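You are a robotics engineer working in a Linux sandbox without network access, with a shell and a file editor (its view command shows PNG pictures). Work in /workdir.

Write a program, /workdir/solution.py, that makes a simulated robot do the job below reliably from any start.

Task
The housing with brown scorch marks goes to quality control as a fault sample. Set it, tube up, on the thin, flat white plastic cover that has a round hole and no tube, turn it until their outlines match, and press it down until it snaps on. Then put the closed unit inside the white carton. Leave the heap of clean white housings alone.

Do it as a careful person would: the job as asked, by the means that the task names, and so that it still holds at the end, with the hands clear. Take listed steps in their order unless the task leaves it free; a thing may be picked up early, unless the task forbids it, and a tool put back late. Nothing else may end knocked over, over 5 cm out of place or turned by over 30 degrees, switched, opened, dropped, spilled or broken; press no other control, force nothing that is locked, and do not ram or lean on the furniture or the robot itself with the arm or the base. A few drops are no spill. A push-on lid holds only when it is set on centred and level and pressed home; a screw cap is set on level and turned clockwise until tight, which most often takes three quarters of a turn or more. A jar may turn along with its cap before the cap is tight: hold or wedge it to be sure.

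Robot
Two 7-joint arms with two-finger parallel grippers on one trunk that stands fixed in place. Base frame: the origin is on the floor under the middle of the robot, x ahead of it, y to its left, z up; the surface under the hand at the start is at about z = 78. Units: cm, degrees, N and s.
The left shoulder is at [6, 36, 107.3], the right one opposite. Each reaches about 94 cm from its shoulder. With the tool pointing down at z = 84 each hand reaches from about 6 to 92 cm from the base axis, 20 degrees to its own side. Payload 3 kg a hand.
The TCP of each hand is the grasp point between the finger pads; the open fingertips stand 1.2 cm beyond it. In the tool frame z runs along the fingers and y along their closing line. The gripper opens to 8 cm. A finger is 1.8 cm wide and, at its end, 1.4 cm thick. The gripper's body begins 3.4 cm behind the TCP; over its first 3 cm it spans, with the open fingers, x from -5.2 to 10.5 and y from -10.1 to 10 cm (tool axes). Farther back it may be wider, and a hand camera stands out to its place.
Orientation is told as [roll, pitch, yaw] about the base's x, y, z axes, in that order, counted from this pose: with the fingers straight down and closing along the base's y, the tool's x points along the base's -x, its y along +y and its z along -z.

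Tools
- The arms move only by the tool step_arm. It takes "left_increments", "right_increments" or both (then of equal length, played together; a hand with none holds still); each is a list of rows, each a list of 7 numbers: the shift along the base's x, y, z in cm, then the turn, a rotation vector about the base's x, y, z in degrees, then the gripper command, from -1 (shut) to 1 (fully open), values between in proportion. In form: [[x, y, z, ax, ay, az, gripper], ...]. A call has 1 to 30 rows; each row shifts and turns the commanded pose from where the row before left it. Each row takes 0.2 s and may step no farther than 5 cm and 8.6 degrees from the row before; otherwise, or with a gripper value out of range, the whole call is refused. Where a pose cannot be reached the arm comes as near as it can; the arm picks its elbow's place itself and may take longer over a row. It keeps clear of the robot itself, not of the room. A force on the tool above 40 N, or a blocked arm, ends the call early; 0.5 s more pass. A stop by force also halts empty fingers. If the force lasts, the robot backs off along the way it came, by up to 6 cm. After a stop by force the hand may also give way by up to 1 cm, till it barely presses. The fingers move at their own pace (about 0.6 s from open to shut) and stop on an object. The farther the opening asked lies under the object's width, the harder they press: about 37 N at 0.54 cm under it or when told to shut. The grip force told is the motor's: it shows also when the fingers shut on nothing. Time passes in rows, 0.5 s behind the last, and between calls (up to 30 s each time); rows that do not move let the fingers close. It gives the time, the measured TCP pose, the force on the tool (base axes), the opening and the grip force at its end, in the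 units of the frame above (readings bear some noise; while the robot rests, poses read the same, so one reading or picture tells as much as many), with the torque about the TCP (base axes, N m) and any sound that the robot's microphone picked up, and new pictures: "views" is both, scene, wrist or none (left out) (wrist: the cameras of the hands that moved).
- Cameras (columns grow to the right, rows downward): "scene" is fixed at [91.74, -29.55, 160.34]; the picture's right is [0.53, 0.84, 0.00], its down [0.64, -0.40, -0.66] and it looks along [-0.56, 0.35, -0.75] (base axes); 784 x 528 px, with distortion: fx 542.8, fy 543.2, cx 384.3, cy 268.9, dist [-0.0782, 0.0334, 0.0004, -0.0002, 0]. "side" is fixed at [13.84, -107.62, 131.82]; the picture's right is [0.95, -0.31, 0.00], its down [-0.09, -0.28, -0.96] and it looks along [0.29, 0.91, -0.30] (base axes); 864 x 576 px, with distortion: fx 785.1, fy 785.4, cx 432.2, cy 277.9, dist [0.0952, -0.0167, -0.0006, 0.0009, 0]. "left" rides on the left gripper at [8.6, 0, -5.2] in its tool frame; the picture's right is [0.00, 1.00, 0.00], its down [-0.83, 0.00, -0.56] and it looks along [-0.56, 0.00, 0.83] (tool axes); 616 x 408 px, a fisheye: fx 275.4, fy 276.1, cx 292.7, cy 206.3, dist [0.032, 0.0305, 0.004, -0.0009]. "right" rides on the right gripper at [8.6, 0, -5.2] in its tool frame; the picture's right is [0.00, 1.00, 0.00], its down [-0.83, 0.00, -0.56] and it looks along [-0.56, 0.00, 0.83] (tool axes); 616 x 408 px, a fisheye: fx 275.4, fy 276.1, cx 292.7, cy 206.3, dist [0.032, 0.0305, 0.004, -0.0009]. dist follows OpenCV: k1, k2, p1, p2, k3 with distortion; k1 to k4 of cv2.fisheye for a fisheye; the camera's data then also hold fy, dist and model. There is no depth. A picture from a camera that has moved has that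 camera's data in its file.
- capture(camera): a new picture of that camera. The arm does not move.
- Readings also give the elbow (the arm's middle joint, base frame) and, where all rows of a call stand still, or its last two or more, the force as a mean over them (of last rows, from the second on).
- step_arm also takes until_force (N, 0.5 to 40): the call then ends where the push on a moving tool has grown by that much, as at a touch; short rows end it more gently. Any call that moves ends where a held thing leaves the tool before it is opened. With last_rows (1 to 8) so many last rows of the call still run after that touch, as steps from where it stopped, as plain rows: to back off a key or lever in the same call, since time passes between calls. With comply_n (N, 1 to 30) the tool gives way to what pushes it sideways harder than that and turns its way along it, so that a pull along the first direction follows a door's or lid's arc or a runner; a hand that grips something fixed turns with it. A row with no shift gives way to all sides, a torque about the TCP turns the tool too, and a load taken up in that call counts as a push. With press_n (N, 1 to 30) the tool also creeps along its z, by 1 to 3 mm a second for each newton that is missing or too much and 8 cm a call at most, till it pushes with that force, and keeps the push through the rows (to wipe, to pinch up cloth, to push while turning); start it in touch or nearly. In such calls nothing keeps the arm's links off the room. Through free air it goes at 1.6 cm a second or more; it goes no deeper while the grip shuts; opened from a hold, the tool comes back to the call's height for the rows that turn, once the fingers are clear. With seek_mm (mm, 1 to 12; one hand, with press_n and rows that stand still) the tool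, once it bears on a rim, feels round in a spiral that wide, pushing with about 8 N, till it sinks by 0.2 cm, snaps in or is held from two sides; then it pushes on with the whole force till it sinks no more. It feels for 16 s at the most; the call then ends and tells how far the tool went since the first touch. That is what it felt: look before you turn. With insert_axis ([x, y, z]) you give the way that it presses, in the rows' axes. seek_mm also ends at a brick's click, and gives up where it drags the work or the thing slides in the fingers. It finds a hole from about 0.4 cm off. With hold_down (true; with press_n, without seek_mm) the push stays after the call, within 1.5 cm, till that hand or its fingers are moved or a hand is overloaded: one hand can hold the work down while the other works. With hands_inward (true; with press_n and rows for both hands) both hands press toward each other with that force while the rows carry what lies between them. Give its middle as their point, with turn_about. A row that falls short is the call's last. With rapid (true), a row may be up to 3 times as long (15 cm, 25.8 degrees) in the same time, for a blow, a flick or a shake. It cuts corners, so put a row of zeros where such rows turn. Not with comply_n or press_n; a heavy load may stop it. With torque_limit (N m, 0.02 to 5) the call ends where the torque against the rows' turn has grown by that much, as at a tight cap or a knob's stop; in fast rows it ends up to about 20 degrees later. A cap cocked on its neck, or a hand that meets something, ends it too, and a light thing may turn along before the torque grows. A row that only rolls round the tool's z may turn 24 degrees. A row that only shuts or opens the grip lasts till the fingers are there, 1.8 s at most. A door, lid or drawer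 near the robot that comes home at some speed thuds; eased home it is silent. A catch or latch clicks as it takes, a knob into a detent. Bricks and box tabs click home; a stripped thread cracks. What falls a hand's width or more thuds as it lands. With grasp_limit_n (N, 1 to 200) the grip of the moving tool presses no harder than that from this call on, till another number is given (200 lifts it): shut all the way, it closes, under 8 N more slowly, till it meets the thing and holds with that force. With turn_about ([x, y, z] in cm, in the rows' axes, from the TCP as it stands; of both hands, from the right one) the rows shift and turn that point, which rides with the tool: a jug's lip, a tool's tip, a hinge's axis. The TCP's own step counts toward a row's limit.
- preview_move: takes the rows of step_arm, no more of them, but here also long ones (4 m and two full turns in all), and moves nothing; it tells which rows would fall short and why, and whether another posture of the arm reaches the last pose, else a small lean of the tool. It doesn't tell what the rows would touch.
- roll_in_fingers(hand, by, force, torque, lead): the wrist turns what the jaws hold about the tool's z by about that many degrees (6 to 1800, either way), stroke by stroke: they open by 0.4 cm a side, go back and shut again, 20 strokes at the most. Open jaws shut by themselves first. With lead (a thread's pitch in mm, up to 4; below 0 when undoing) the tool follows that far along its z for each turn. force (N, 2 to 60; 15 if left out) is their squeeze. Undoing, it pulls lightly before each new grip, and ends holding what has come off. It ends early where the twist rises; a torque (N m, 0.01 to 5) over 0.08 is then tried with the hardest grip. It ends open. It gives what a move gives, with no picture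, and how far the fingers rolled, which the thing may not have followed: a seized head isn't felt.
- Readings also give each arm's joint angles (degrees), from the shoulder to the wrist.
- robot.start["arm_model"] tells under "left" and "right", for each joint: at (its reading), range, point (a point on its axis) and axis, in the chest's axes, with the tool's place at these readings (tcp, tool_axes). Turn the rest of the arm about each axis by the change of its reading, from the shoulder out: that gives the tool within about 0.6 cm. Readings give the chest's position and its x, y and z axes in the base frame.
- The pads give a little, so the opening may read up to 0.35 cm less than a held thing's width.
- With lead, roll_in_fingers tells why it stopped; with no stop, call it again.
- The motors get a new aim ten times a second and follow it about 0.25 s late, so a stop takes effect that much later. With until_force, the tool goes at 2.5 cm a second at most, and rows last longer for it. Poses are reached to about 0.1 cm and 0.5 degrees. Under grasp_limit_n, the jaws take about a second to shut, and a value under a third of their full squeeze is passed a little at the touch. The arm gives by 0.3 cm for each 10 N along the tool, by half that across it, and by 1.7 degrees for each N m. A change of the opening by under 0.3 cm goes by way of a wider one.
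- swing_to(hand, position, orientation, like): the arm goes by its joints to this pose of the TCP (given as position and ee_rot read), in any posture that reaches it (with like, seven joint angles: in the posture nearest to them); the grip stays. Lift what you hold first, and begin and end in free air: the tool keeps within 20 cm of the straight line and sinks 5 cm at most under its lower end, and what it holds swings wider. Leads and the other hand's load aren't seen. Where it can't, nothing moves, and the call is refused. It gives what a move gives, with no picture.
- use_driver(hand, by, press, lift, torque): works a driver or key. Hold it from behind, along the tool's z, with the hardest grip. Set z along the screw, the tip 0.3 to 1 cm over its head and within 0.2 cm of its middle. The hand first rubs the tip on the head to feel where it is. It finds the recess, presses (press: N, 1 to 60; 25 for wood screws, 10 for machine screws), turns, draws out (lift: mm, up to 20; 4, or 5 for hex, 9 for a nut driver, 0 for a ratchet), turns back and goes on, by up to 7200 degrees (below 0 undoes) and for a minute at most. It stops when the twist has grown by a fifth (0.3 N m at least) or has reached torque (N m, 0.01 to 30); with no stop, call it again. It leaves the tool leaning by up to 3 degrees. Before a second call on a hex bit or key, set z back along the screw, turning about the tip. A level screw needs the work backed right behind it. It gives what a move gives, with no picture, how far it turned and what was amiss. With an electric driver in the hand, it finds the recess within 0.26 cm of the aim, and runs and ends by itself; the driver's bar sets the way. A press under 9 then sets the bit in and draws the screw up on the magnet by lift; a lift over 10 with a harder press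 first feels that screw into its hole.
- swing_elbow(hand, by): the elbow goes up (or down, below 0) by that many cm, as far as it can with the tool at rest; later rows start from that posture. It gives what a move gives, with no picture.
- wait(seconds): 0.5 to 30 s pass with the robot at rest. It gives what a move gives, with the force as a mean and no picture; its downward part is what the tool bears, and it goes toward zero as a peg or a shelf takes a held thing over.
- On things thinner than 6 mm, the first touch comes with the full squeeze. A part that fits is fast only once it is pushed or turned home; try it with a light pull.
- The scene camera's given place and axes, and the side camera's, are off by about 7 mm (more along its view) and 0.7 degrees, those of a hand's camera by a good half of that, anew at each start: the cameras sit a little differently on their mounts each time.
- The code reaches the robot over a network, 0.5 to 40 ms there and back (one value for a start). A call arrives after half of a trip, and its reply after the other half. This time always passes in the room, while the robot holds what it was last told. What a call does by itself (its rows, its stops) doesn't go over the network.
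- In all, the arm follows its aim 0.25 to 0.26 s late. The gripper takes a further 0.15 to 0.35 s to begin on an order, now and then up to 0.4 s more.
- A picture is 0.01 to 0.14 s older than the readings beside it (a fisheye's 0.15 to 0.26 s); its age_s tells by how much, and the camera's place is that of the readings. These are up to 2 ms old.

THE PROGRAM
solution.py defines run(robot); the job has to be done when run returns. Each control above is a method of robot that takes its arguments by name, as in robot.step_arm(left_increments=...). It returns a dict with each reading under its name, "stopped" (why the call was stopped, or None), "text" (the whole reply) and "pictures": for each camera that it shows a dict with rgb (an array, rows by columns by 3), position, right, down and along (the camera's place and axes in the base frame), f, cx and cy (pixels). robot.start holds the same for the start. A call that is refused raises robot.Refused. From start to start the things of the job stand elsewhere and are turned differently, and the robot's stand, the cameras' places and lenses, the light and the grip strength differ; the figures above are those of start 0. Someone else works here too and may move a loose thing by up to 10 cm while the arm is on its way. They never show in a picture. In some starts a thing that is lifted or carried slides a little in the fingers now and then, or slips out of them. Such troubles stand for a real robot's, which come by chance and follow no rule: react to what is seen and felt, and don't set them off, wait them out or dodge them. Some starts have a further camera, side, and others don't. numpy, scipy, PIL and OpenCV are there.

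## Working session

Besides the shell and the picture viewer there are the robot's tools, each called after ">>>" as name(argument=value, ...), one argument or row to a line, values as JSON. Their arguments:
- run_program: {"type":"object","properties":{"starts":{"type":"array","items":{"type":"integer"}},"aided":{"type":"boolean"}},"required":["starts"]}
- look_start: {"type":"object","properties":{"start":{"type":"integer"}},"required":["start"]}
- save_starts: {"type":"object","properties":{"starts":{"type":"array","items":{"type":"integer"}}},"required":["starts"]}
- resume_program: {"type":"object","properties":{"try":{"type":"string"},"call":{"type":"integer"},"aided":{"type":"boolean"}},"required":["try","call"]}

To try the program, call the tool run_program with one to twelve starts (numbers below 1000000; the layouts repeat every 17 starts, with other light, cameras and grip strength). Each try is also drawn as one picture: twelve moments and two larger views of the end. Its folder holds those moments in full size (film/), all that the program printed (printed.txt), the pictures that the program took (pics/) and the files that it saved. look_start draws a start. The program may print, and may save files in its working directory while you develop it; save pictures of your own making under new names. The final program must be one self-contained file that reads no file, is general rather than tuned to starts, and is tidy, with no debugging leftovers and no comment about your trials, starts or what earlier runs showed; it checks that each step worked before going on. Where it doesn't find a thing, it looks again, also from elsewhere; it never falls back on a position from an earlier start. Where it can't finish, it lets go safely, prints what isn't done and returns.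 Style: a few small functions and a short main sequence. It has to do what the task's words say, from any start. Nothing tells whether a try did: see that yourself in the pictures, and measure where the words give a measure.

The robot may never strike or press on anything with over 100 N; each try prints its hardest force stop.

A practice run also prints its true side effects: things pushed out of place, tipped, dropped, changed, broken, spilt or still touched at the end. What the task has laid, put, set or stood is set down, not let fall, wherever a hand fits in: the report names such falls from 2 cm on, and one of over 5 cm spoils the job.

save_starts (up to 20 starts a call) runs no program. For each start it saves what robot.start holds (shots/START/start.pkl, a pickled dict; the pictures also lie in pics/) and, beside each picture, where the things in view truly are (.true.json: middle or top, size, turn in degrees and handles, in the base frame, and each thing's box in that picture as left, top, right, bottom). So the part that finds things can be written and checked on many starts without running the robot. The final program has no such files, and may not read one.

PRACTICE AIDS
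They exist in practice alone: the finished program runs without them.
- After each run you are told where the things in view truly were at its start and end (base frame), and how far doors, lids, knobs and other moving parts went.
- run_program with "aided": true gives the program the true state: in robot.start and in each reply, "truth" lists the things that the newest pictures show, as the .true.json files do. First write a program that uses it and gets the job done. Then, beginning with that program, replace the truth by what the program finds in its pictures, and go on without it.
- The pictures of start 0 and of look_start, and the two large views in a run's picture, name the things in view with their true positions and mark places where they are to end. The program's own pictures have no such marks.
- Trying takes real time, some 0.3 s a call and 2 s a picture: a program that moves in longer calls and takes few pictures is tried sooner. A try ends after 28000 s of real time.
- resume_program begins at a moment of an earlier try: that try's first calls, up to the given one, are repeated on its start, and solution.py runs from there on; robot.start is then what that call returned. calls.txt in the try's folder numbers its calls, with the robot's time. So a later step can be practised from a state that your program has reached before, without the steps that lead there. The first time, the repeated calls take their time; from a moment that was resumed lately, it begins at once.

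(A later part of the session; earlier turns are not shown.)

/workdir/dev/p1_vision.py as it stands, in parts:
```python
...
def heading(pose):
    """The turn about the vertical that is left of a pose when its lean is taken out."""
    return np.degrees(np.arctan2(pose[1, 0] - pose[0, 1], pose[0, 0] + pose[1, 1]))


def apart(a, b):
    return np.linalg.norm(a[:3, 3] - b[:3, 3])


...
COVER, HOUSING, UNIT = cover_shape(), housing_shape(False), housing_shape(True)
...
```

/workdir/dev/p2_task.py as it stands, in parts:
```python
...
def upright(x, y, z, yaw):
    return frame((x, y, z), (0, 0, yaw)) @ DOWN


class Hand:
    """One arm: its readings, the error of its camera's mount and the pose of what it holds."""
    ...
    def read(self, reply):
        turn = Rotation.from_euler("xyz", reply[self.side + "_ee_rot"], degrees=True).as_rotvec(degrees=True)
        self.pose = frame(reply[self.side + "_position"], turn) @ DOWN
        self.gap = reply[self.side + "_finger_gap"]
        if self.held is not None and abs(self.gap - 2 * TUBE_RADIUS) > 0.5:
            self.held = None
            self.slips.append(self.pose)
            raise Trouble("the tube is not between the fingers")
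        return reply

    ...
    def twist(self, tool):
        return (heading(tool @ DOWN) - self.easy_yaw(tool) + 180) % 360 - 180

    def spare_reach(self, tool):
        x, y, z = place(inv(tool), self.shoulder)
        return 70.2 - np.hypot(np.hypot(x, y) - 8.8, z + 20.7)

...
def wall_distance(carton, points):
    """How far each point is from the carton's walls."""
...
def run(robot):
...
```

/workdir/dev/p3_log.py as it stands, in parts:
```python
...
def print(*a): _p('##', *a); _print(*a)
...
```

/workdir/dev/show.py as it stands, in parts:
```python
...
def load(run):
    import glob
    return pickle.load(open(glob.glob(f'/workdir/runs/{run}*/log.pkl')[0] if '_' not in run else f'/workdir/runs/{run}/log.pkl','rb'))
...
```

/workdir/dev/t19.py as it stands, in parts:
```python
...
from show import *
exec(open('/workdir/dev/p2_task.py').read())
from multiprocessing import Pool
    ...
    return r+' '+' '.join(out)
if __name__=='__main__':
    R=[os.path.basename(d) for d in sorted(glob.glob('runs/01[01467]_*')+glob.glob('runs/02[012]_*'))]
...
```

>>> run_program(
  starts=[34,35,36,37,45,46,47,48,49,50],
)

```text
start 34: the program ran to its end; ended at 131 s after 74 calls; force stops 0; side effects: none; picture: runs/026_start34/film.png
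truly, at the start (base frame, cm): plastic cover middle [53.3, -19.9, 78.9], turned 12.0 degrees; white carton middle [50.3, 16.2, 82.6], turned -9.0 degrees; carton top flap middle [51.9, 28.0, 89.7], turned to -6.0 degrees (shut 90.0, open -6.0); steel pin middle [73.4, 12.6, 78.6], turned 57.0 degrees; steel pin middle [74.7, 11.9, 78.9], turned 166.0 degrees; steel pin middle [73.7, 11.1, 78.6], turned -159.0 degrees; steel pin middle [76.2, 12.2, 78.8], turned -13.0 degrees; steel pin middle [73.3, 10.6, 78.6], turned -131.0 degrees; steel pin middle [75.4, 11.5, 78.6], turned -163.0 degrees; steel pin middle [76.3, 12.3, 78.6], turned -118.0 degrees; steel pin middle [74.9, 10.4, 78.8], turned 151.0 degrees; steel pin middle [73.6, 9.7, 78.6], turned 87.0 degrees; pin dish middle [75.0, 10.0, 78.7], turned -90.0 degrees; steel pin middle [75.3, 8.9, 78.9], turned -6.0 degrees; steel pin middle [76.1, 10.3, 78.6], turned 161.0 degrees; steel pin middle [73.4, 7.8, 78.6], turned 7.0 degrees
truly, at the end (base frame, cm): plastic cover middle [49.0, 18.3, 79.1], turned 2.0 degrees; white carton middle [50.3, 16.2, 82.6], turned -9.0 degrees; carton top flap middle [51.9, 28.0, 89.7], turned to -6.0 degrees (shut 90.0, open -6.0); scorched housing middle [48.0, 18.6, 81.6], turned 2.0 degrees; carton end flap middle [35.9, 17.6, 79.1], turned to 10.9 degrees (shut 90.0, open 12.0); carton side flap middle [35.2, 7.6, 82.1], turned to 14.0 degrees (shut 90.0, open 14.0); steel pin middle [73.4, 12.6, 78.6], turned 57.0 degrees; steel pin middle [73.3, 10.6, 78.6], turned -131.0 degrees; steel pin middle [73.7, 11.1, 78.6], turned -159.0 degrees; steel pin middle [73.6, 9.7, 78.6], turned 87.0 degrees; steel pin middle [74.6, 12.6, 78.6], turned 13.0 degrees; steel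 pin middle [74.7, 11.9, 78.9], turned 166.0 degrees; steel pin middle [73.4, 7.8, 78.6], turned 7.0 degrees; steel pin middle [73.8, 7.9, 78.6], turned 2.0 degrees; steel pin middle [74.9, 10.4, 78.8], turned 151.0 degrees; steel pin middle [75.0, 10.6, 78.6], turned -146.0 degrees
truly, parts that move: carton top flap turns from 90 (shut) to -6 (open) degrees: -6 at the start, -6 to -6 on the way, -6 at the end; carton side flap turns from 90 (shut) to 14 (open) degrees: 14 at the start, 14 to 14 on the way, 14 at the end; carton end flap turns from 90 (shut) to 12 (open) degrees: 11 at the start, 10.9 to 11 on the way, 10.9 at the end
Done: the closed unit lies in the carton.

start 35: the program ran to its end; ended at 214 s after 112 calls; force stops 0; side effects: none; picture: runs/026_start35/film.png
truly, at the start (base frame, cm): plastic cover middle [67.6, -22.6, 78.9], turned 130.0 degrees; white carton middle [52.3, 45.9, 82.6], turned -67.0 degrees; carton top flap middle [63.2, 50.7, 89.7], turned to -6.0 degrees (shut 90.0, open -6.0); press ram middle [102.9, -2.0, 101.8], slid to -0.0 (shut -0.1, open 4.7); scorched housing middle [68.0, -0.3, 79.7], turned -90.0 degrees
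truly, at the end (base frame, cm): plastic cover middle [50.5, 48.7, 79.1], turned 162.0 degrees; white carton middle [52.3, 45.9, 82.6], turned -67.0 degrees; carton top flap middle [63.2, 50.7, 89.7], turned to -6.0 degrees (shut 90.0, open -6.0); scorched housing middle [51.4, 48.0, 81.6], turned 162.0 degrees; carton side flap middle [37.1, 54.3, 82.1], turned to 14.0 degrees (shut 90.0, open 14.0); carton end flap middle [46.1, 58.9, 79.1], turned to 10.9 degrees (shut 90.0, open 12.0); bench scale tare button middle [75.4, 50.5, 79.9], slid to -0.0 (shut 0.0, open 0.2); bench scale middle [84.0, 56.0, 78.9], turned -90.0 degrees; sponge middle [80.0, 72.5, 79.6]; pin dish middle [75.0, 15.0, 78.7], turned -90.0 degrees
truly, parts that move: carton top flap turns from 90 (shut) to -6 (open) degrees: -6 at the start, -6 to -6 on the way, -6 at the end; press ram slides from -1 (shut) to 47 (open) mm: -0 at the start, -0 to -0 on the way, -0 at the end; carton side flap turns from 90 (shut) to 14 (open) degrees: 14 at the start, 14 to 14 on the way, 14 at the end; carton end flap turns from 90 (shut) to 12 (open) degrees: 11 at the start, 10.9 to 11 on the way, 10.9 at the end; bench scale tare button slides from 0 (shut) to 2 (open) mm: -0 at the start, -0 to -0 on the way, -0 at the end
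Done: the closed unit lies in the carton.

start 36: the program ran to its end; ended at 197 s after 113 calls; force stops 0; side effects: none; picture: runs/026_start36/film.png
truly, at the start (base frame, cm): plastic cover middle [70.2, -38.9, 78.9], turned -100.0 degrees; white carton middle [53.0, 33.0, 82.6], turned 9.0 degrees; carton top flap middle [51.0, 44.7, 89.7], turned to -6.0 degrees (shut 90.0, open -6.0); steel pin middle [73.4, 17.6, 78.6], turned 57.0 degrees; steel pin middle [74.7, 16.9, 78.9], turned 166.0 degrees; steel pin middle [73.7, 16.1, 78.6], turned -159.0 degrees; steel pin middle [75.4, 16.6, 78.6], turned -163.0 degrees; steel pin middle [73.4, 12.8, 78.6], turned 7.0 degrees; steel pin middle [76.3, 17.3, 78.6], turned -118.0 degrees; pin dish middle [75.0, 15.0, 78.7], turned -90.0 degrees; carton side flap middle [41.2, 20.3, 82.1], turned to 14.0 degrees (shut 90.0, open 14.0); steel pin middle [76.1, 15.3, 78.6], turned 161.0 degrees; steel pin middle [74.8, 12.8, 78.6], turned 10.0 degrees; steel pin middle [76.7, 13.9, 78.8], turned 41.0 degrees; steel pin middle [76.5, 12.1, 78.8], turned 38.0 degrees; scorched housing middle [68.0, -0.3, 79.7], turned -90.0 degrees
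truly, at the end (base frame, cm): plastic cover middle [52.4, 29.8, 79.1], turned -62.0 degrees; white carton middle [53.0, 33.0, 82.6], turned 9.0 degrees; carton top flap middle [51.0, 44.7, 89.7], turned to -6.0 degrees (shut 90.0, open -6.0); scorched housing middle [52.2, 30.9, 81.6], turned -62.0 degrees; carton side flap middle [41.2, 20.3, 82.1], turned to 14.0 degrees (shut 90.0, open 14.0); carton end flap middle [38.9, 30.1, 79.1], turned to 10.9 degrees (shut 90.0, open 12.0); steel pin middle [73.4, 17.6, 78.6], turned 57.0 degrees; steel pin middle [73.7, 16.1, 78.6], turned -159.0 degrees; steel pin middle [74.7, 16.9, 78.9], turned 166.0 degrees; steel pin middle [75.4, 16.6, 78.6], turned -163.0 degrees; steel pin middle [76.3, 17.3, 78.6], turned -118.0 degrees; pin dish middle [75.0, 15.0, 78.7], turned -90.0 degrees; steel pin middle [73.4, 12.8, 78.6], turned 7.0 degrees; bench scale tare button middle [75.4, 50.5, 79.9], slid to -0.0 (shut 0.0, open 0.2); steel pin middle [76.1, 15.3, 78.6], turned 161.0 degrees; steel pin middle [74.8, 12.8, 78.6], turned 10.0 degrees
truly, parts that move: carton top flap turns from 90 (shut) to -6 (open) degrees: -6 at the start, -6 to -6 on the way, -6 at the end; carton side flap turns from 90 (shut) to 14 (open) degrees: 14 at the start, 14 to 14 on the way, 14 at the end; carton end flap turns from 90 (shut) to 12 (open) degrees: 11 at the start, 10.9 to 11 on the way, 10.9 at the end; bench scale tare button slides from 0 (shut) to 2 (open) mm: -0 at the start, -0 to -0 on the way, -0 at the end
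Done: the closed unit lies in the carton.

start 37: the program ran to its end; ended at 129 s after 73 calls; force stops 0; side effects: none; picture: runs/026_start37/film.png
truly, at the start (base frame, cm): plastic cover middle [78.6, -14.5, 78.9], turned 19.0 degrees; white carton middle [59.8, 22.2, 82.6], turned -90.0 degrees; carton top flap middle [71.7, 22.4, 89.7], turned to -6.0 degrees (shut 90.0, open -6.0); carton side flap middle [49.0, 35.9, 82.1], turned to 14.0 degrees (shut 90.0, open 14.0); carton end flap middle [59.0, 36.6, 79.1], turned to 11.0 degrees (shut 90.0, open 12.0); scorched housing middle [63.0, -10.3, 79.7], turned -90.0 degrees; steel pin middle [68.7, 6.1, 78.6], turned -159.0 degrees; steel pin middle [69.6, 7.6, 78.6], turned 13.0 degrees; steel pin middle [69.7, 6.9, 78.9], turned 166.0 degrees; steel pin middle [68.3, 5.6, 78.6], turned -131.0 degrees; steel pin middle [68.6, 4.7, 78.6], turned 87.0 degrees; steel pin middle [69.9, 5.4, 78.8], turned 151.0 degrees; steel pin middle [70.4, 6.5, 78.6], turned -163.0 degrees; steel pin middle [71.2, 7.2, 78.8], turned -13.0 degrees; steel pin middle [70.0, 5.6, 78.6], turned -146.0 degrees; steel pin middle [71.3, 7.3, 78.6], turned -118.0 degrees
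truly, at the end (base frame, cm): plastic cover middle [60.4, 25.6, 79.1], turned 55.0 degrees; white carton middle [59.8, 22.2, 82.6], turned -90.0 degrees; carton top flap middle [71.7, 22.4, 89.7], turned to -6.0 degrees (shut 90.0, open -6.0); scorched housing middle [59.5, 24.9, 81.6], turned 54.0 degrees; carton side flap middle [49.0, 35.9, 82.1], turned to 14.0 degrees (shut 90.0, open 14.0); carton end flap middle [59.0, 36.6, 79.1], turned to 10.9 degrees (shut 90.0, open 12.0); bench scale tare button middle [70.4, 40.5, 79.9], slid to -0.0 (shut 0.0, open 0.2); steel pin middle [68.4, 7.6, 78.6], turned 57.0 degrees; steel pin middle [69.6, 7.6, 78.6], turned 13.0 degrees; steel pin middle [69.7, 6.9, 78.9], turned 166.0 degrees; steel pin middle [68.7, 6.1, 78.6], turned -159.0 degrees; steel pin middle [71.2, 7.2, 78.8], turned -13.0 degrees; steel pin middle [68.3, 5.6, 78.6], turned -131.0 degrees; steel pin middle [71.3, 7.3, 78.6], turned -118.0 degrees; steel pin middle [70.4, 6.5, 78.6], turned -163.0 degrees; steel pin middle [69.9, 5.4, 78.8], turned 151.0 degrees
truly, parts that move: carton top flap turns from 90 (shut) to -6 (open) degrees: -6 at the start, -6 to -6 on the way, -6 at the end; carton side flap turns from 90 (shut) to 14 (open) degrees: 14 at the start, 14 to 14 on the way, 14 at the end; carton end flap turns from 90 (shut) to 12 (open) degrees: 11 at the start, 10.9 to 11 on the way, 10.9 at the end; press ram slides from -1 (shut) to 47 (open) mm: -0 at the start, -0 to -0 on the way, -0 at the end; bench scale tare button slides from 0 (shut) to 2 (open) mm: -0 at the start, -0 to -0 on the way, -0 at the end
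Done: the closed unit lies in the carton.

start 45: the program ran to its end; ended at 268 s after 131 calls; force stops 0; side effects: none; picture: runs/026_start45/film.png
truly, at the start (base frame, cm): plastic cover middle [72.1, -21.3, 78.9], turned -112.0 degrees; white carton middle [71.2, 21.2, 82.6], turned -176.0 degrees; carton top flap middle [72.3, 9.4, 89.7], turned to -6.0 degrees (shut 90.0, open -6.0)
truly, at the end (base frame, cm): plastic cover middle [74.9, 19.3, 79.1], turned -2.0 degrees; white carton middle [71.2, 21.2, 82.6], turned -176.0 degrees; carton top flap middle [72.3, 9.4, 89.7], turned to -6.0 degrees (shut 90.0, open -6.0); scorched housing middle [73.9, 19.7, 81.6], turned -2.0 degrees; carton end flap middle [85.4, 23.1, 79.4], turned to 14.7 degrees (shut 90.0, open 12.0); carton side flap middle [84.0, 33.0, 82.1], turned to 14.0 degrees (shut 90.0, open 14.0); steel pin middle [88.4, 12.8, 78.6], turned 7.0 degrees; steel pin middle [88.8, 12.9, 78.6], turned 2.0 degrees; pin dish middle [90.0, 15.0, 78.7], turned -90.0 degrees; steel pin middle [89.3, 12.3, 78.6], turned 179.0 degrees; plastic housing middle [101.8, 19.9, 79.7], turned -81.0 degrees; plastic housing middle [104.9, 28.2, 80.2], turned -56.0 degrees; plastic housing middle [105.5, 11.5, 79.7], turned 30.0 degrees; plastic housing middle [107.5, 19.2, 81.8], turned 3.0 degrees; bench scale tare button middle [90.4, 50.5, 79.9], slid to -0.0 (shut 0.0, open 0.2); plastic housing middle [107.3, 34.5, 79.7], turned -150.0 degrees
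truly, parts that move: carton top flap turns from 90 (shut) to -6 (open) degrees: -6 at the start, -6 to -6 on the way, -6 at the end; carton end flap turns from 90 (shut) to 12 (open) degrees: 14.7 at the start, 14.7 to 14.7 on the way, 14.7 at the end; carton side flap turns from 90 (shut) to 14 (open) degrees: 14 at the start, 14 to 14 on the way, 14 at the end; bench scale tare button slides from 0 (shut) to 2 (open) mm: -0 at the start, -0 to -0 on the way, -0 at the end
Done: the closed unit lies in the carton.

start 46: the program ran to its end; ended at 118 s after 69 calls; force stops 0; side effects: none; picture: runs/026_start46/film.png
truly, at the start (base frame, cm): plastic cover middle [55.8, -17.1, 78.9], turned 168.0 degrees; white carton middle [63.4, 14.3, 82.6], turned -9.0 degrees; carton top flap middle [65.1, 26.1, 89.7], turned to -6.0 degrees (shut 90.0, open -6.0); carton end flap middle [49.0, 15.9, 79.1], turned to 11.0 degrees (shut 90.0, open 12.0); carton side flap middle [48.2, 5.8, 82.1], turned to 14.0 degrees (shut 90.0, open 14.0); steel pin middle [78.4, 7.6, 78.6], turned 57.0 degrees; steel pin middle [78.7, 6.1, 78.6], turned -159.0 degrees; steel pin middle [79.7, 6.9, 78.9], turned 166.0 degrees; steel pin middle [78.3, 5.6, 78.6], turned -131.0 degrees; steel pin middle [78.6, 4.7, 78.6], turned 87.0 degrees; steel pin middle [80.4, 6.6, 78.6], turned -163.0 degrees; bench scale tare button middle [80.4, 40.5, 79.9], slid to -0.0 (shut 0.0, open 0.2); steel pin middle [79.9, 5.4, 78.8], turned 151.0 degrees; steel pin middle [81.2, 7.3, 78.8], turned -13.0 degrees; steel pin middle [80.0, 5.6, 78.6], turned -146.0 degrees; steel pin middle [81.3, 7.3, 78.6], turned -118.0 degrees
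truly, at the end (base frame, cm): plastic cover middle [60.4, 16.8, 79.1], turned 177.0 degrees; white carton middle [63.4, 14.3, 82.6], turned -9.0 degrees; carton top flap middle [65.1, 26.1, 89.7], turned to -6.0 degrees (shut 90.0, open -6.0); scorched housing middle [61.3, 16.3, 81.6], turned 177.0 degrees; carton end flap middle [49.0, 15.9, 79.1], turned to 10.9 degrees (shut 90.0, open 12.0); carton side flap middle [48.2, 5.9, 82.1], turned to 14.0 degrees (shut 90.0, open 14.0); steel pin middle [78.4, 7.6, 78.6], turned 57.0 degrees; steel pin middle [78.7, 6.1, 78.6], turned -159.0 degrees; steel pin middle [78.3, 5.6, 78.6], turned -131.0 degrees; steel pin middle [79.7, 6.9, 78.9], turned 166.0 degrees; steel pin middle [78.6, 4.7, 78.6], turned 87.0 degrees; steel pin middle [79.9, 5.4, 78.8], turned 151.0 degrees; steel pin middle [80.4, 6.6, 78.6], turned -163.0 degrees; steel pin middle [80.0, 5.6, 78.6], turned -146.0 degrees; steel pin middle [81.2, 7.3, 78.8], turned -13.0 degrees; steel pin middle [78.4, 2.8, 78.6], turned 7.0 degrees
truly, parts that move: carton top flap turns from 90 (shut) to -6 (open) degrees: -6 at the start, -6 to -6 on the way, -6 at the end; carton end flap turns from 90 (shut) to 12 (open) degrees: 11 at the start, 10.9 to 11 on the way, 10.9 at the end; carton side flap turns from 90 (shut) to 14 (open) degrees: 14 at the start, 14 to 14 on the way, 14 at the end; bench scale tare button slides from 0 (shut) to 2 (open) mm: -0 at the start, -0 to -0 on the way, -0 at the end
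Done: the closed unit lies in the carton.

start 47: the program ran to its end; ended at 208 s after 118 calls; force stops 0; side effects: none; picture: runs/026_start47/film.png
truly, at the start (base frame, cm): plastic cover middle [65.8, -27.7, 78.9], turned -66.0 degrees; white carton middle [37.5, 36.9, 82.6], turned -89.0 degrees; press ram middle [82.9, -7.0, 101.8], slid to -0.0 (shut -0.1, open 4.7); carton top flap middle [49.4, 37.4, 89.7], turned to -6.0 degrees (shut 90.0, open -6.0); press lever middle [92.7, -13.4, 104.5], turned to -0.0 degrees (shut 0.0, open 128.0); scorched housing middle [48.0, -5.3, 79.7], turned -90.0 degrees; steel pin middle [71.7, -10.3, 78.2], turned -20.0 degrees; pin dish middle [55.0, 10.0, 78.7], turned -90.0 degrees; steel pin middle [73.0, -8.6, 78.2], turned -80.0 degrees; steel pin middle [71.4, -5.5, 78.2], turned -130.0 degrees; plastic housing middle [69.9, 23.2, 80.2], turned -56.0 degrees; steel pin middle [71.1, -2.8, 78.2], turned -155.0 degrees; plastic housing middle [66.8, 14.9, 79.7], turned -81.0 degrees; bench scale tare button middle [55.4, 45.5, 79.9], slid to -0.0 (shut 0.0, open 0.2); plastic housing middle [72.5, 14.2, 81.8], turned 3.0 degrees; plastic housing middle [72.3, 29.5, 79.7], turned -150.0 degrees
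truly, at the end (base frame, cm): plastic cover middle [40.0, 37.6, 79.1], turned -35.0 degrees; white carton middle [37.5, 36.9, 82.6], turned -89.0 degrees; carton top flap middle [49.4, 37.4, 89.7], turned to -6.0 degrees (shut 90.0, open -6.0); scorched housing middle [39.3, 38.5, 81.6], turned -35.0 degrees; carton end flap middle [36.5, 51.3, 79.1], turned to 10.9 degrees (shut 90.0, open 12.0); carton side flap middle [26.4, 50.4, 82.1], turned to 14.0 degrees (shut 90.0, open 14.0); bench scale tare button middle [55.4, 45.5, 79.9], slid to -0.0 (shut 0.0, open 0.2); bench scale middle [64.0, 51.0, 78.9], turned -90.0 degrees; plastic housing middle [69.9, 23.2, 80.2], turned -56.0 degrees; plastic housing middle [72.3, 29.5, 79.7], turned -150.0 degrees; pin dish middle [55.0, 10.0, 78.7], turned -90.0 degrees; sponge middle [60.0, 67.5, 79.6]; plastic housing middle [66.8, 14.9, 79.7], turned -81.0 degrees; black pawl middle [69.0, -45.5, 78.8], turned -120.0 degrees; black pawl middle [68.5, -42.9, 78.4], turned -79.0 degrees; black pawl middle [68.5, -41.7, 78.6], turned -159.0 degrees
truly, parts that move: press ram slides from -1 (shut) to 47 (open) mm: -0 at the start, -0 to -0 on the way, -0 at the end; carton top flap turns from 90 (shut) to -6 (open) degrees: -6 at the start, -6 to -6 on the way, -6 at the end; press lever turns from 0 (shut) to 128 (open) degrees: -0 at the start, -0 to -0 on the way, -0 at the end; bench scale tare button slides from 0 (shut) to 2 (open) mm: -0 at the start, -0 to -0 on the way, -0 at the end; carton end flap turns from 90 (shut) to 12 (open) degrees: 11 at the start, 10.9 to 11 on the way, 10.9 at the end; carton side flap turns from 90 (shut) to 14 (open) degrees: 14 at the start, 14 to 14 on the way, 14 at the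 end
Done: the closed unit lies in the carton.

start 48: the program ran to its end; ended at 209 s after 122 calls; force stops 0; side effects: none; picture: runs/026_start48/film.png
truly, at the start (base frame, cm): plastic cover middle [64.7, -39.5, 78.9], turned -31.0 degrees; white carton middle [47.5, 38.7, 82.6], turned -30.0 degrees; carton top flap middle [53.2, 49.1, 89.7], turned to -6.0 degrees (shut 90.0, open -6.0); steel pin middle [69.7, 11.9, 78.9], turned 166.0 degrees; steel pin middle [71.2, 12.2, 78.8], turned -13.0 degrees; steel pin middle [70.4, 11.5, 78.6], turned -163.0 degrees; steel pin middle [69.9, 10.4, 78.8], turned 151.0 degrees; steel pin middle [71.1, 10.3, 78.6], turned 161.0 degrees; pin dish middle [70.0, 10.0, 78.7], turned -90.0 degrees; steel pin middle [70.3, 8.9, 78.9], turned -6.0 degrees; plastic housing middle [84.9, 23.2, 80.2], turned -56.0 degrees; steel pin middle [68.8, 7.9, 78.6], turned 2.0 degrees; steel pin middle [69.3, 7.3, 78.6], turned 179.0 degrees; bench scale tare button middle [70.4, 45.5, 79.9], slid to -0.0 (shut 0.0, open 0.2); plastic housing middle [81.8, 14.9, 79.7], turned -81.0 degrees; plastic housing middle [87.3, 29.5, 79.7], turned -150.0 degrees
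truly, at the end (base frame, cm): plastic cover middle [46.4, 37.3, 79.1], turned 1.0 degrees; white carton middle [47.5, 38.7, 82.6], turned -30.0 degrees; carton top flap middle [53.2, 49.1, 89.7], turned to -6.0 degrees (shut 90.0, open -6.0); scorched housing middle [45.4, 37.7, 81.6], turned 0.0 degrees; carton side flap middle [30.3, 36.0, 82.1], turned to 14.0 degrees (shut 90.0, open 14.0); carton end flap middle [34.6, 45.1, 79.1], turned to 10.9 degrees (shut 90.0, open 12.0); bench scale tare button middle [70.4, 45.5, 79.9], slid to -0.0 (shut 0.0, open 0.2); steel pin middle [69.7, 11.9, 78.9], turned 166.0 degrees; bench scale middle [79.0, 51.0, 78.9], turned -90.0 degrees; steel pin middle [71.2, 12.2, 78.8], turned -13.0 degrees; steel pin middle [70.4, 11.5, 78.6], turned -163.0 degrees; steel pin middle [69.9, 10.4, 78.8], turned 151.0 degrees; pin dish middle [70.0, 10.0, 78.7], turned -90.0 degrees; steel pin middle [71.1, 10.3, 78.6], turned 161.0 degrees; steel pin middle [68.8, 7.9, 78.6], turned 2.0 degrees; steel pin middle [70.3, 8.9, 78.9], turned -6.0 degrees
truly, parts that move: carton top flap turns from 90 (shut) to -6 (open) degrees: -6 at the start, -6 to -6 on the way, -6 at the end; bench scale tare button slides from 0 (shut) to 2 (open) mm: -0 at the start, -0 to -0 on the way, -0 at the end; carton end flap turns from 90 (shut) to 12 (open) degrees: 11 at the start, 10.9 to 11 on the way, 10.9 at the end; carton side flap turns from 90 (shut) to 14 (open) degrees: 14 at the start, 14 to 14 on the way, 14 at the end
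Done: the closed unit lies in the carton.

start 49: the program ran to its end; ended at 132 s after 77 calls; force stops 0; side effects: none; picture: runs/026_start49/film.png
truly, at the start (base frame, cm): plastic cover middle [55.9, -34.3, 78.9], turned -152.0 degrees; white carton middle [55.4, 19.5, 82.6], turned -100.0 degrees; carton top flap middle [67.2, 17.7, 89.7], turned to -6.0 degrees (shut 90.0, open -6.0); carton end flap middle [57.1, 33.8, 79.1], turned to 11.0 degrees (shut 90.0, open 12.0); carton side flap middle [47.1, 34.8, 82.1], turned to 14.0 degrees (shut 90.0, open 14.0); pin dish middle [75.0, 15.0, 78.7], turned -90.0 degrees; scorched housing middle [68.0, -0.3, 79.7], turned -90.0 degrees; plastic housing middle [86.8, 19.9, 79.7], turned -81.0 degrees; plastic housing middle [89.9, 28.2, 80.2], turned -56.0 degrees; plastic housing middle [92.5, 19.2, 81.8], turned 3.0 degrees; plastic housing middle [90.5, 11.5, 79.7], turned 30.0 degrees; bench scale tare button middle [75.4, 50.5, 79.9], slid to -0.0 (shut 0.0, open 0.2); plastic housing middle [92.3, 34.5, 79.7], turned -150.0 degrees; plastic housing middle [95.5, 25.0, 79.9], turned 123.0 degrees
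truly, at the end (base frame, cm): plastic cover middle [54.8, 22.2, 79.1], turned -166.0 degrees; white carton middle [55.4, 19.5, 82.6], turned -100.0 degrees; carton top flap middle [67.2, 17.7, 89.7], turned to -6.0 degrees (shut 90.0, open -6.0); scorched housing middle [55.9, 22.1, 81.6], turned -166.0 degrees; carton end flap middle [57.1, 33.8, 79.1], turned to 10.9 degrees (shut 90.0, open 12.0); carton side flap middle [47.1, 34.8, 82.1], turned to 14.0 degrees (shut 90.0, open 14.0); pin dish middle [75.0, 15.0, 78.7], turned -90.0 degrees; plastic housing middle [86.8, 19.9, 79.7], turned -81.0 degrees; plastic housing middle [89.9, 28.2, 80.2], turned -56.0 degrees; bench scale tare button middle [75.4, 50.5, 79.9], slid to -0.0 (shut 0.0, open 0.2); plastic housing middle [90.5, 11.5, 79.7], turned 30.0 degrees; plastic housing middle [92.5, 19.2, 81.8], turned 3.0 degrees; plastic housing middle [92.3, 34.5, 79.7], turned -150.0 degrees; plastic housing middle [95.5, 25.0, 79.9], turned 123.0 degrees
truly, parts that move: carton top flap turns from 90 (shut) to -6 (open) degrees: -6 at the start, -6 to -6 on the way, -6 at the end; carton end flap turns from 90 (shut) to 12 (open) degrees: 11 at the start, 10.9 to 11 on the way, 10.9 at the end; carton side flap turns from 90 (shut) to 14 (open) degrees: 14 at the start, 14 to 14 on the way, 14 at the end; bench scale tare button slides from 0 (shut) to 2 (open) mm: -0 at the start, -0 to -0 on the way, -0 at the end; press ram slides from -1 (shut) to 47 (open) mm: -0 at the start, -0 to -0 on the way, -0 at the end
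Done: the closed unit lies in the carton.

start 50: the program ran to its end; ended at 128 s after 73 calls; force stops 0; side effects: none; picture: runs/026_start50/film.png
truly, at the start (base frame, cm): plastic cover middle [65.2, -28.8, 78.9], turned 70.0 degrees; white carton middle [56.0, 2.6, 82.6], turned 5.0 degrees; carton top flap middle [54.7, 14.5, 89.7], turned to -6.0 degrees (shut 90.0, open -6.0); carton side flap middle [43.4, -9.4, 82.1], turned to 14.0 degrees (shut 90.0, open 14.0); pin dish middle [80.0, 5.0, 78.7], turned -90.0 degrees; carton end flap middle [41.7, 0.5, 79.1], turned to 11.0 degrees (shut 90.0, open 12.0); steel pin middle [81.7, 3.9, 78.8], turned 41.0 degrees; scorched housing middle [73.0, -10.3, 79.7], turned -90.0 degrees; bench scale tare button middle [80.4, 40.5, 79.9], slid to -0.0 (shut 0.0, open 0.2); plastic housing middle [91.8, 9.9, 79.7], turned -81.0 degrees; plastic housing middle [94.9, 18.2, 80.2], turned -56.0 degrees
truly, at the end (base frame, cm): plastic cover middle [53.6, 4.8, 79.1], turned 162.0 degrees; white carton middle [56.0, 2.6, 82.6], turned 5.0 degrees; carton top flap middle [54.7, 14.5, 89.7], turned to -6.0 degrees (shut 90.0, open -6.0); scorched housing middle [54.4, 4.1, 81.6], turned 160.0 degrees; carton side flap middle [43.4, -9.4, 82.1], turned to 14.0 degrees (shut 90.0, open 14.0); carton end flap middle [41.7, 0.5, 79.1], turned to 10.9 degrees (shut 90.0, open 12.0); pin dish middle [80.0, 5.0, 78.7], turned -90.0 degrees; steel pin middle [81.7, 3.9, 78.8], turned 41.0 degrees; plastic housing middle [91.8, 9.9, 79.7], turned -81.0 degrees; plastic housing middle [95.5, 1.5, 79.7], turned 30.0 degrees
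truly, parts that move: carton top flap turns from 90 (shut) to -6 (open) degrees: -6 at the start, -6 to -6 on the way, -6 at the end; carton side flap turns from 90 (shut) to 14 (open) degrees: 14 at the start, 14 to 14 on the way, 14 at the end; carton end flap turns from 90 (shut) to 12 (open) degrees: 11 at the start, 10.9 to 11 on the way, 10.9 at the end; bench scale tare button slides from 0 (shut) to 2 (open) mm: -0 at the start, -0 to -0 on the way, -0 at the end
Done: the closed unit lies in the carton.
```

```bash
cd /workdir; dev/sum.sh 026; grep -h elbow runs/026_*/log.txt | tr '\n' ' '; grep -h "carry" runs/026_start45/log.txt runs/026_start50/log.txt | cut -c1-80
```

```text
start34 pick slide@v6 0.02,-0.31,-0.58 [-7.2 -0.6 -2.1] press snap down | car0.63 hou0.62 cov0.81 hol0.66
start35 no-carton@v0 pick press snap down pick down | hou0.49 cov0.71 car0.76 hol0.68 uni0.58
start36 pick press snap down pick down | car0.60 hou0.57 cov0.83 hol0.70 uni0.61
start37 pick press snap down | car0.77 hou0.62 cov0.83 hol0.76
start45 no-housing@v0 no-housing@v1 no-housing@v2 no-housing@v3 pick press snap down pick down | car0.68 cov0.82 hou0.65 hol0.56 uni0.59
start46 pick press snap down | car0.75 hou0.65 cov0.85 hol0.75
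start47 no-carton@v0 pick press snap down pick down | hou0.63 cov0.81 car0.72 hol0.68 uni0.59
start48 pick slide@v6 0.02,-0.15,-0.93 [-4.9 -0.7 6.4] press snap down pick down | car0.66 hou0.65 cov0.87 hol0.69 uni0.63
start49 pick press snap down | car0.74 hou0.60 cov0.84 hol0.82
start50 pick press snap down | car0.65 hou0.62 cov0.83 hol0.63
[131] lowest elbow 123.52 cpu 42 [214] lowest elbow 120.48 cpu 71 [197] lowest elbow 121.35 cpu 57 [129] lowest elbow 114.6 cpu 40 [268] lowest elbow 110.13 cpu 102 [118] lowest elbow 116.44 cpu 33 [208] lowest elbow 124.88 cpu 55 [209] lowest elbow 125.94 cpu 57 [132] lowest elbow 118.3 cpu 39 [128] lowest elbow 117.7 cpu 39 [138]   carry 8.0 right [83. -0. 86.] turn 0
[140]   carry 8.0 right [ 74. -20.  88.] turn -10
[180]   carry 8.0 right [ 74. -20.  86.] turn 0
[181]   carry 8.0 right [64. -5. 86.] turn 8
[242]   carry 8.0 left [64. -5. 86.] turn 0
[244]   carry 21.0 left [64. -5. 99.] turn 87
[248]   carry 21.0 left [74. 20. 99.] turn -21
[51]   carry 8.0 right [ 73. -10.  86.] turn 0
[53]   carry 8.0 right [ 63. -31.  88.] turn -187
[103]   carry 8.0 right [ 61. -23.  86.] turn 12
[104]   carry 21.0 right [ 61. -23.  99.] turn 74
[108]   carry 21.0 right [55.  3. 99.] turn -26
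```

```bash
cd /workdir; ls shots | tr '\n' ' '; python - <<'E'
import pickle,glob,json,numpy as np
for s in range(17):
    try: d=pickle.load(open(f'shots/{s}/start.pkl','rb'))
    except Exception as e: print(s,'-'); continue
    T={}
    for f in glob.glob(f'shots/{s}/**/*.true.json',recursive=True):
        j=json.load(open(f)); 
        for t in (j if isinstance(j,list) else j.get('things',[])): T[t['name']]=t
    g=lambda n:(np.round(T[n]['centre'],1).tolist(),T[n].get('yaw')) if n in T else None
    print(s,d['chest position'],d['left_position'],d['right_position'],'H',g('scorched housing'),'C',g('plastic cover'),'B',g('white carton'))
E
```

```text
0 1 10 11 12 13 14 15 16 2 3 4 5 6 7 8 9 0 [-0.01, 0.0, 107.3] [61.06, 15.77, 109.13] [58.51, -32.87, 114.18] H ([68.0, -5.3, 79.7], -90.0) C ([53.3, -19.9, 78.9], 12.0) B ([50.3, 16.2, 82.6], -9.0)
1 [-0.02, 0.0, 107.31] [45.54, 30.47, 117.86] [59.36, -23.02, 111.9] H ([68.0, -0.3, 79.7], -90.0) C ([67.6, -22.6, 78.9], 130.0) B ([52.3, 45.9, 82.6], -67.0)
2 [0.01, -0.01, 107.3] [57.12, 21.16, 110.03] [47.87, -22.39, 110.49] H ([68.0, -0.3, 79.7], -90.0) C ([70.2, -38.9, 78.9], -100.0) B ([53.0, 33.0, 82.6], 9.0)
3 [0.01, 0.01, 107.29] [60.53, 27.6, 110.58] [55.31, -26.84, 117.14] H None C ([78.6, -14.5, 78.9], 19.0) B ([59.8, 22.2, 82.6], -90.0)
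4 [0.0, 0.02, 107.3] [58.42, 16.12, 108.83] [47.97, -18.76, 113.77] H ([68.0, -5.3, 79.7], -90.0) C ([78.8, -26.5, 78.9], -122.0) B ([51.9, 18.1, 82.6], 167.0)
5 [0.01, 0.01, 107.3] [59.56, 28.32, 108.49] [53.96, -19.16, 112.85] H None C ([54.2, -23.2, 78.9], -22.0) B ([52.1, 21.7, 82.6], 1.0)
6 [-0.01, -0.0, 107.3] [53.93, 37.81, 117.03] [58.57, -16.92, 110.2] H ([63.0, -0.3, 79.7], -90.0) C ([62.8, -22.4, 78.9], 177.0) B ([48.7, 44.1, 82.6], -53.0)
7 [0.0, 0.01, 107.3] [51.05, 25.41, 116.62] [58.7, -22.88, 108.37] H ([63.0, -0.3, 79.7], -90.0) C ([70.0, -18.3, 78.9], -107.0) B ([48.3, 24.2, 82.6], 15.0)
8 [0.01, 0.0, 107.3] [64.86, 16.02, 111.94] [53.49, -24.38, 117.9] H None C ([60.4, -39.9, 78.9], 173.0) B ([54.8, 29.4, 82.6], 36.0)
9 [0.01, 0.01, 107.3] [53.8, 20.99, 115.03] [48.24, -28.48, 111.3] H ([53.0, -10.3, 79.7], -90.0) C ([71.2, -22.6, 78.9], 160.0) B ([37.7, 26.1, 82.6], -56.0)
10 [0.01, 0.01, 107.31] [56.23, 20.88, 109.19] [62.03, -27.6, 113.27] H None C ([55.7, -34.8, 78.9], 21.0) B ([49.3, 23.4, 82.6], -48.0)
11 [-0.0, -0.01, 107.3] [52.5, 22.07, 113.24] [47.89, -20.41, 112.92] H None C ([72.1, -21.3, 78.9], -112.0) B ([71.2, 21.2, 82.6], -176.0)
12 [-0.01, -0.01, 107.3] [58.78, 22.88, 117.79] [52.75, -30.42, 110.19] H ([73.0, -10.3, 79.7], -90.0) C ([55.8, -17.1, 78.9], 168.0) B ([63.4, 14.3, 82.6], -9.0)
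13 [0.01, -0.0, 107.31] [63.31, 21.65, 116.24] [56.35, -17.18, 109.18] H ([48.0, -5.3, 79.7], -90.0) C ([65.8, -27.7, 78.9], -66.0) B ([37.5, 36.9, 82.6], -89.0)
14 [0.01, 0.02, 107.3] [50.33, 16.23, 116.98] [57.83, -24.02, 115.66] H ([63.0, -5.3, 79.7], -90.0) C ([64.7, -39.5, 78.9], -31.0) B ([47.5, 38.7, 82.6], -30.0)
15 [-0.01, 0.01, 107.29] [53.7, 19.99, 108.58] [62.05, -25.23, 114.38] H ([68.0, -0.3, 79.7], -90.0) C ([55.9, -34.3, 78.9], -152.0) B ([55.4, 19.5, 82.6], -100.0)
16 [0.01, -0.0, 107.3] [40.63, 5.79, 108.37] [47.2, -28.7, 117.93] H None C ([65.2, -28.8, 78.9], 70.0) B ([56.0, 2.6, 82.6], 5.0)
```

```bash
cd /workdir; cat > dev/mock.py <<'E'
"""Kinematic mock: the planning code on random layouts, with perfect vision."""
import sys,types,numpy as np
from multiprocessing import Pool
from scipy.spatial.transform import Rotation
src=open('/workdir/dev/p1_vision.py').read()+open('/workdir/dev/p2_task.py').read()
S=types.ModuleType('S'); exec(src,S.__dict__)
frame,inv,place,stand,T=S.frame,S.inv,S.place,S.stand,S.TABLE
FING=np.array([(x,y,z) for x in(-.9,.9) for y in(-3.9,3.9) for z in(1.2,-1,-3)])
class Robot:
    class Refused(Exception): pass
    def __init__(s,seed):
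        r=np.random.default_rng(seed)
        while True:
            hx,hy=48+5*r.integers(0,8),-10+5*r.integers(0,3)
            s.part=stand(hx,hy,-90); s.edge=hx-27
            s.cover=stand(r.uniform(52,81),r.uniform(-43,-13),r.uniform(0,360))@S.ON_LEGS
            s.carton=stand(hx-r.uniform(3,18),hy+r.uniform(12,48),r.uniform(0,360))
            pts=np.vstack([place(s.part,S.HOUSING.points),place(s.cover,S.COVER.points)])
            if (S.apart(s.part,s.cover)>13 and S.wall_distance(s.carton,pts).min()>3 and not (np.abs(place(inv(s.carton),pts)[:,:2]-(-4,0))<(16,13)).all(1).any()
                and s.cover[0,3]>s.edge+8 and s.cover[0,3]<hx+20): break
        s.p={'left':S.upright(55,22,112,0),'right':S.upright(55,-24,112,0)}; s.g={'left':8,'right':8}
        s.holder=None; s.closed=False; s.notes=set(); s.minwall=99; s.minpart=99; s.t=0; s.picks=0; s.high=0
        s.start=s.reply(); s.H={k:S.Hand(s,k,[]) for k in s.p}
    def reply(s,stopped=None,text=''):
        d=dict(stopped=stopped,text=text,pictures={'left':0,'right':0})
        for k,P in s.p.items(): d.update({k+'_position':P[:3,3].copy(),k+'_ee_rot':Rotation.from_matrix((P@S.DOWN)[:3,:3]).as_euler('xyz',degrees=True),k+'_finger_gap':s.g[k]})
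        return d
    def wait(s,**k): return s.reply()
    capture=swing_elbow=swing_to=wait
    def step_arm(s,until_force=None,**k):
        (key,rows),=k.items(); side=key.split('_')[0]; h=s.H[side]
        for r in rows:
            P=s.p[side]; Q=frame(P[:3,3]+r[:3],r[3:6])@frame(-P[:3,3])@P; s.p[side]=Q
            if h.spare_reach(Q)<-.3: s.notes.add(f'reach')
            if abs(h.twist(Q))>150: s.notes.add('twist')
            s.minwall=min(s.minwall,S.wall_distance(s.carton,place(Q,np.vstack([S.HAND_POINTS,FING]))).min())
            o=s.p['left' if side=='right' else 'right']
            if S.apart(o,Q)<22: s.notes.add('hands close')
            if r[6]<0 and s.holder is None:
                s.g[side]=0
                if np.linalg.norm(place(s.part,(0,0,2.9))-Q[:3,3])<.6: s.holder=side; s.rel=inv(Q)@s.part; s.g[side]=2.44; s.picks+=1
            if r[6]>0:
                s.g[side]=4*(r[6]+1)
                if s.holder==side: s.holder=None
            if s.holder==side:
                s.part=Q@s.rel; s.minpart=min(s.minpart,S.wall_distance(s.carton,place(s.part,S.UNIT.points[::6]-(0,0,1.5))).min())
                if not s.closed and s.part[2,3]>T+9: s.high=1
                if until_force and not s.closed and S.apart(s.part,s.cover)<.16: s.closed=True; return s.reply('touch','snap')
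                if until_force and s.part[2,3]<T+(1.8 if s.closed else .1): return s.reply('touch')
        return s.reply()
def trial(seed):
    R=Robot(seed); out=[]; lay=f'H{R.part[:2,3].round()} C{R.cover[:2,3].round()} {S.heading(R.cover):.0f} B{R.carton[:2,3].round()} {S.heading(R.carton):.0f}'
    class V:
        def __init__(s,pic,hand): s.hand=hand; s.tool=hand.pose
        def agreement(s,*a): return .8
    def locate(shape,view,last=None,held=None):
        P={S.CARTON:R.carton,S.COVER:None if R.closed else R.cover}.get(shape,R.part)
        return P if P is not None and np.linalg.norm(P[:2,3]-view.tool[:2,3])<(50 if shape is S.CARTON else 36) else None
    def bare(views):
        G=S.GRID; P=np.dstack([G,np.full(G.shape[:2],T)]); c=place(inv(R.carton),P); hx=R.edge+27
        b=(G[...,0]>R.edge)&(G[...,0]<np.where(G[...,1]>0,hx+3,hx+16))&~((np.abs(c[...,0]+4)<16)&(np.abs(c[...,1])<14))
        for p,on in((R.cover,not R.closed),(R.part,R.holder is None)):
            if on: b&=np.linalg.norm(G-p[:2,3],axis=-1)>5
        return b
    S.View,S.locate,S.bare_table=V,locate,bare
    S.fit=lambda shape,views,seed,*a,**k:seed; S.measure_hold=lambda *a:None; S.looks_right=lambda *a:True; S.print=lambda t:out.append(t)
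    S.run(R); ok=R.closed and (np.abs(inv(R.carton)@R.part)[:2,3]<5).all() and R.holder is None
    bad=not ok or len(out)>1 or R.notes or R.minwall<.8 or R.minpart<1
    return ok,R.picks,R.high,(f'{seed} ok={ok} {lay} wall {R.minwall:.1f} part {R.minpart:.1f} picks {R.picks} {R.notes or ""} {sorted(set(out[:-1]))}' if bad else None)
if __name__=='__main__':
    seeds=range(int(sys.argv[1]),int(sys.argv[2])) if len(sys.argv)==3 and not sys.argv[1].endswith(',') else [int(a) for a in sys.argv[1].split(',') if a]
    res=Pool(2).map(trial,seeds,1)
    for r in res:
        if r[3]: print(r[3])
    print('ok',sum(r[0] for r in res),'of',len(res),'picks',np.bincount([r[1] for r in res]),'high open',sum(r[2] for r in res))
E
time OMP_NUM_THREADS=1 OPENBLAS_NUM_THREADS=1 python dev/mock.py 0 100
```

```text
7 ok=True H[83. -5.] C[ 78. -20.] 81 B[75. 38.] 2 wall 3.3 part 5.9 picks 2 {'reach'} []
13 ok=True H[83.  0.] C[ 77. -19.] 94 B[79. 46.] -139 wall 1.8 part 2.3 picks 2 {'reach'} []
15 ok=True H[ 83. -10.] C[ 78. -31.] 83 B[72. 36.] 119 wall 3.3 part 2.4 picks 2 {'reach'} []
18 ok=True H[83. -5.] C[ 73. -35.] 30 B[65. 27.] -128 wall 2.2 part 2.2 picks 2 {'reach'} []
33 ok=True H[83. -5.] C[ 68. -16.] 92 B[71. 20.] -88 wall 2.7 part 6.3 picks 2 {'reach'} []
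39 ok=True H[83. -5.] C[ 68. -39.] 110 B[71. 35.] 54 wall 3.3 part 2.6 picks 2 {'reach'} []
45 ok=True H[83. -5.] C[ 67. -20.] -68 B[72. 35.] -73 wall 2.6 part 4.1 picks 2 {'reach'} []
52 ok=True H[83. -5.] C[ 69. -27.] 2 B[72. 42.] 143 wall 2.9 part 1.3 picks 2 {'reach'} []
55 ok=True H[83.  0.] C[ 77. -36.] 83 B[73. 39.] -106 wall 1.8 part 6.3 picks 2 {'reach'} []
66 ok=True H[83.  0.] C[ 72. -41.] -135 B[73. 43.] 37 wall 2.1 part 4.3 picks 2 {'reach'} []
69 ok=True H[48. -5.] C[ 67. -17.] -95 B[38. 36.] -164 wall 1.4 part 1.3 picks 1 {'hands close'} []
96 ok=True H[78.  0.] C[ 73. -27.] 176 B[67. 37.] 33 wall 1.9 part 4.7 picks 2 {'reach'} []
99 ok=True H[83. -5.] C[ 68. -28.] -10 B[71. 27.] 103 wall 2.9 part 1.5 picks 2 {'reach'} []
ok 100 of 100 picks [ 0 39 61] high open 0
real	3m59.447s
user	7m49.286s
sys	0m2.519s
```

```bash
cd /workdir; python - <<'E'
p='dev/mock.py'; s=open(p).read()
s=s.replace("s.notes.add(f'reach')","s.notes.add('reach') if h.spare_reach(Q)<-2.5 else 0")
s=s.replace("s.notes.add('hands close')","s.notes.add(f'hands close {side} {s.holder}')")
s=s.replace("s.t=0;","s.t=0; s.r=r; s.slips=sorted(r.integers(3,70,r.integers(1,3))) if SLIP else []; s.ev=[];")
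s=s.replace("""            if s.holder==side:
                s.part=Q@s.rel;""","""            if s.holder==side and s.part[2,3]>T+3 and np.abs(r[:6]).max()>.3:
                s.t+=1
                if s.slips and s.t>=s.slips[0]:
                    s.slips.pop(0); s.holder=None; s.g[side]=0; P=s.part
                    for i in range(500):
                        s.part=stand(*(P[:2,3]+s.r.normal(size=2)*(.3*(P[2,3]-T)+i/50)),S.heading(P)+s.r.normal()*40)@(S.ON_LEGS if s.closed else np.eye(4))
                        if S.wall_distance(s.carton,place(s.part,S.UNIT.points)).min()>.2 and s.part[0,3]>s.edge+3 and (s.closed or S.apart(s.part,s.cover)>9): break
                    s.ev.append(f'slip h{P[2,3]-T:.0f} {"unit" if s.closed else "housing"} to {s.part[:2,3].round()} in carton {(inv(s.carton)@s.part)[:2,3].round()}')
                    return s.reply('left the tool')
            if s.holder==side:
                s.part=Q@s.rel;""")
s=s.replace("FING=","import os; SLIP=os.environ.get('SLIP')\nFING=")
s=s.replace("[:2,3]<5).all()","[:2,3]<(8,10.5)).all()")
s=s.replace("len(out)>1 or","len(set(out))>1+bool(SLIP) or").replace("{sorted(set(out[:-1]))}","{R.ev} {sorted(set(o[9:] for o in out[:-1] if \"between\" not in o))}")
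open(p,'w').write(s)
E
export OMP_NUM_THREADS=1 OPENBLAS_NUM_THREADS=1; python dev/mock.py 69,; time SLIP=1 timeout 560 python dev/mock.py 100 200
```

```text
69 ok=True H[48. -5.] C[ 67. -17.] -95 B[38. 36.] -164 wall 1.4 part 1.3 picks 1 {'hands close right None', 'hands close right right'} [] []
ok 1 of 1 picks [0 1] high open 0
102 ok=True H[78. -5.] C[ 81. -36.] 39 B[70. 35.] -166 wall 0.7 part 1.3 picks 3  ['slip h18 unit to [72. 32.] in carton [-2.  3.]'] []
106 ok=True H[ 58. -10.] C[ 61. -41.] -131 B[54. 37.] 54 wall 0.7 part 4.1 picks 2  ['slip h5 unit to [ 56. -29.] in carton [-53. -40.]'] []
119 ok=True H[ 53. -10.] C[ 68. -14.] 49 B[37.  9.] -118 wall 3.2 part 1.5 picks 2  ['slip h6 unit to [60. -9.] in carton [ 5. 28.]', 'slip h18 unit to [34. 11.] in carton [-0. -3.]'] ['has slipped into the carton, and lies so that it cannot be set down anew.']
144 ok=False H[83.  0.] C[ 66. -38.] 66 B[72. 18.] 24 wall 8.4 part 99.0 picks 0  [] ['the part is out of reach.']
147 ok=True H[63. -5.] C[ 55. -17.] 102 B[52. 22.] -83 wall 4.9 part 6.3 picks 2  ['slip h7 housing to [ 45. -18.] in carton [ 39. -12.]', 'slip h18 unit to [55. 21.] in carton [2. 3.]'] ['has slipped into the carton, and lies so that it cannot be set down anew.']
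148 ok=True H[48. -5.] C[ 68. -21.] -119 B[39. 41.] -50 wall 2.4 part 4.9 picks 3 {'reach'} ['slip h5 unit to [ 69. -22.] in carton [ 67. -17.]', 'slip h5 unit to [ 72. -23.] in carton [ 70. -16.]'] []
160 ok=True H[ 58. -10.] C[ 66. -29.] 154 B[53. 11.] -178 wall 0.5 part 1.2 picks 3  ['slip h15 unit to [69. -8.] in carton [-16.  20.]', 'slip h18 unit to [67.  5.] in carton [-14.   7.]'] []
176 ok=True H[53.  0.] C[ 56. -15.] -47 B[38. 25.] -65 wall 2.1 part 0.8 picks 3  ['slip h6 unit to [52. -6.] in carton [34. -0.]', 'slip h14 unit to [40. 33.] in carton [-6.  6.]'] []
188 ok=True H[ 58. -10.] C[ 71. -25.] 128 B[52. 25.] -2 wall 2.7 part 1.0 picks 3  ['slip h18 unit to [65.  3.] in carton [ 13. -21.]', 'slip h18 unit to [59.  6.] in carton [  7. -18.]'] []
196 ok=True H[53.  0.] C[ 65. -42.] -101 B[44. 36.] -122 wall 0.7 part 0.8 picks 3  ['slip h5 unit to [ 56. -29.] in carton [49. 44.]', 'slip h18 unit to [43. 32.] in carton [4. 0.]'] []
ok 99 of 100 picks [ 1 12 28 38 21] high open 0
real	5m38.514s
user	11m2.604s
sys	0m3.266s
```

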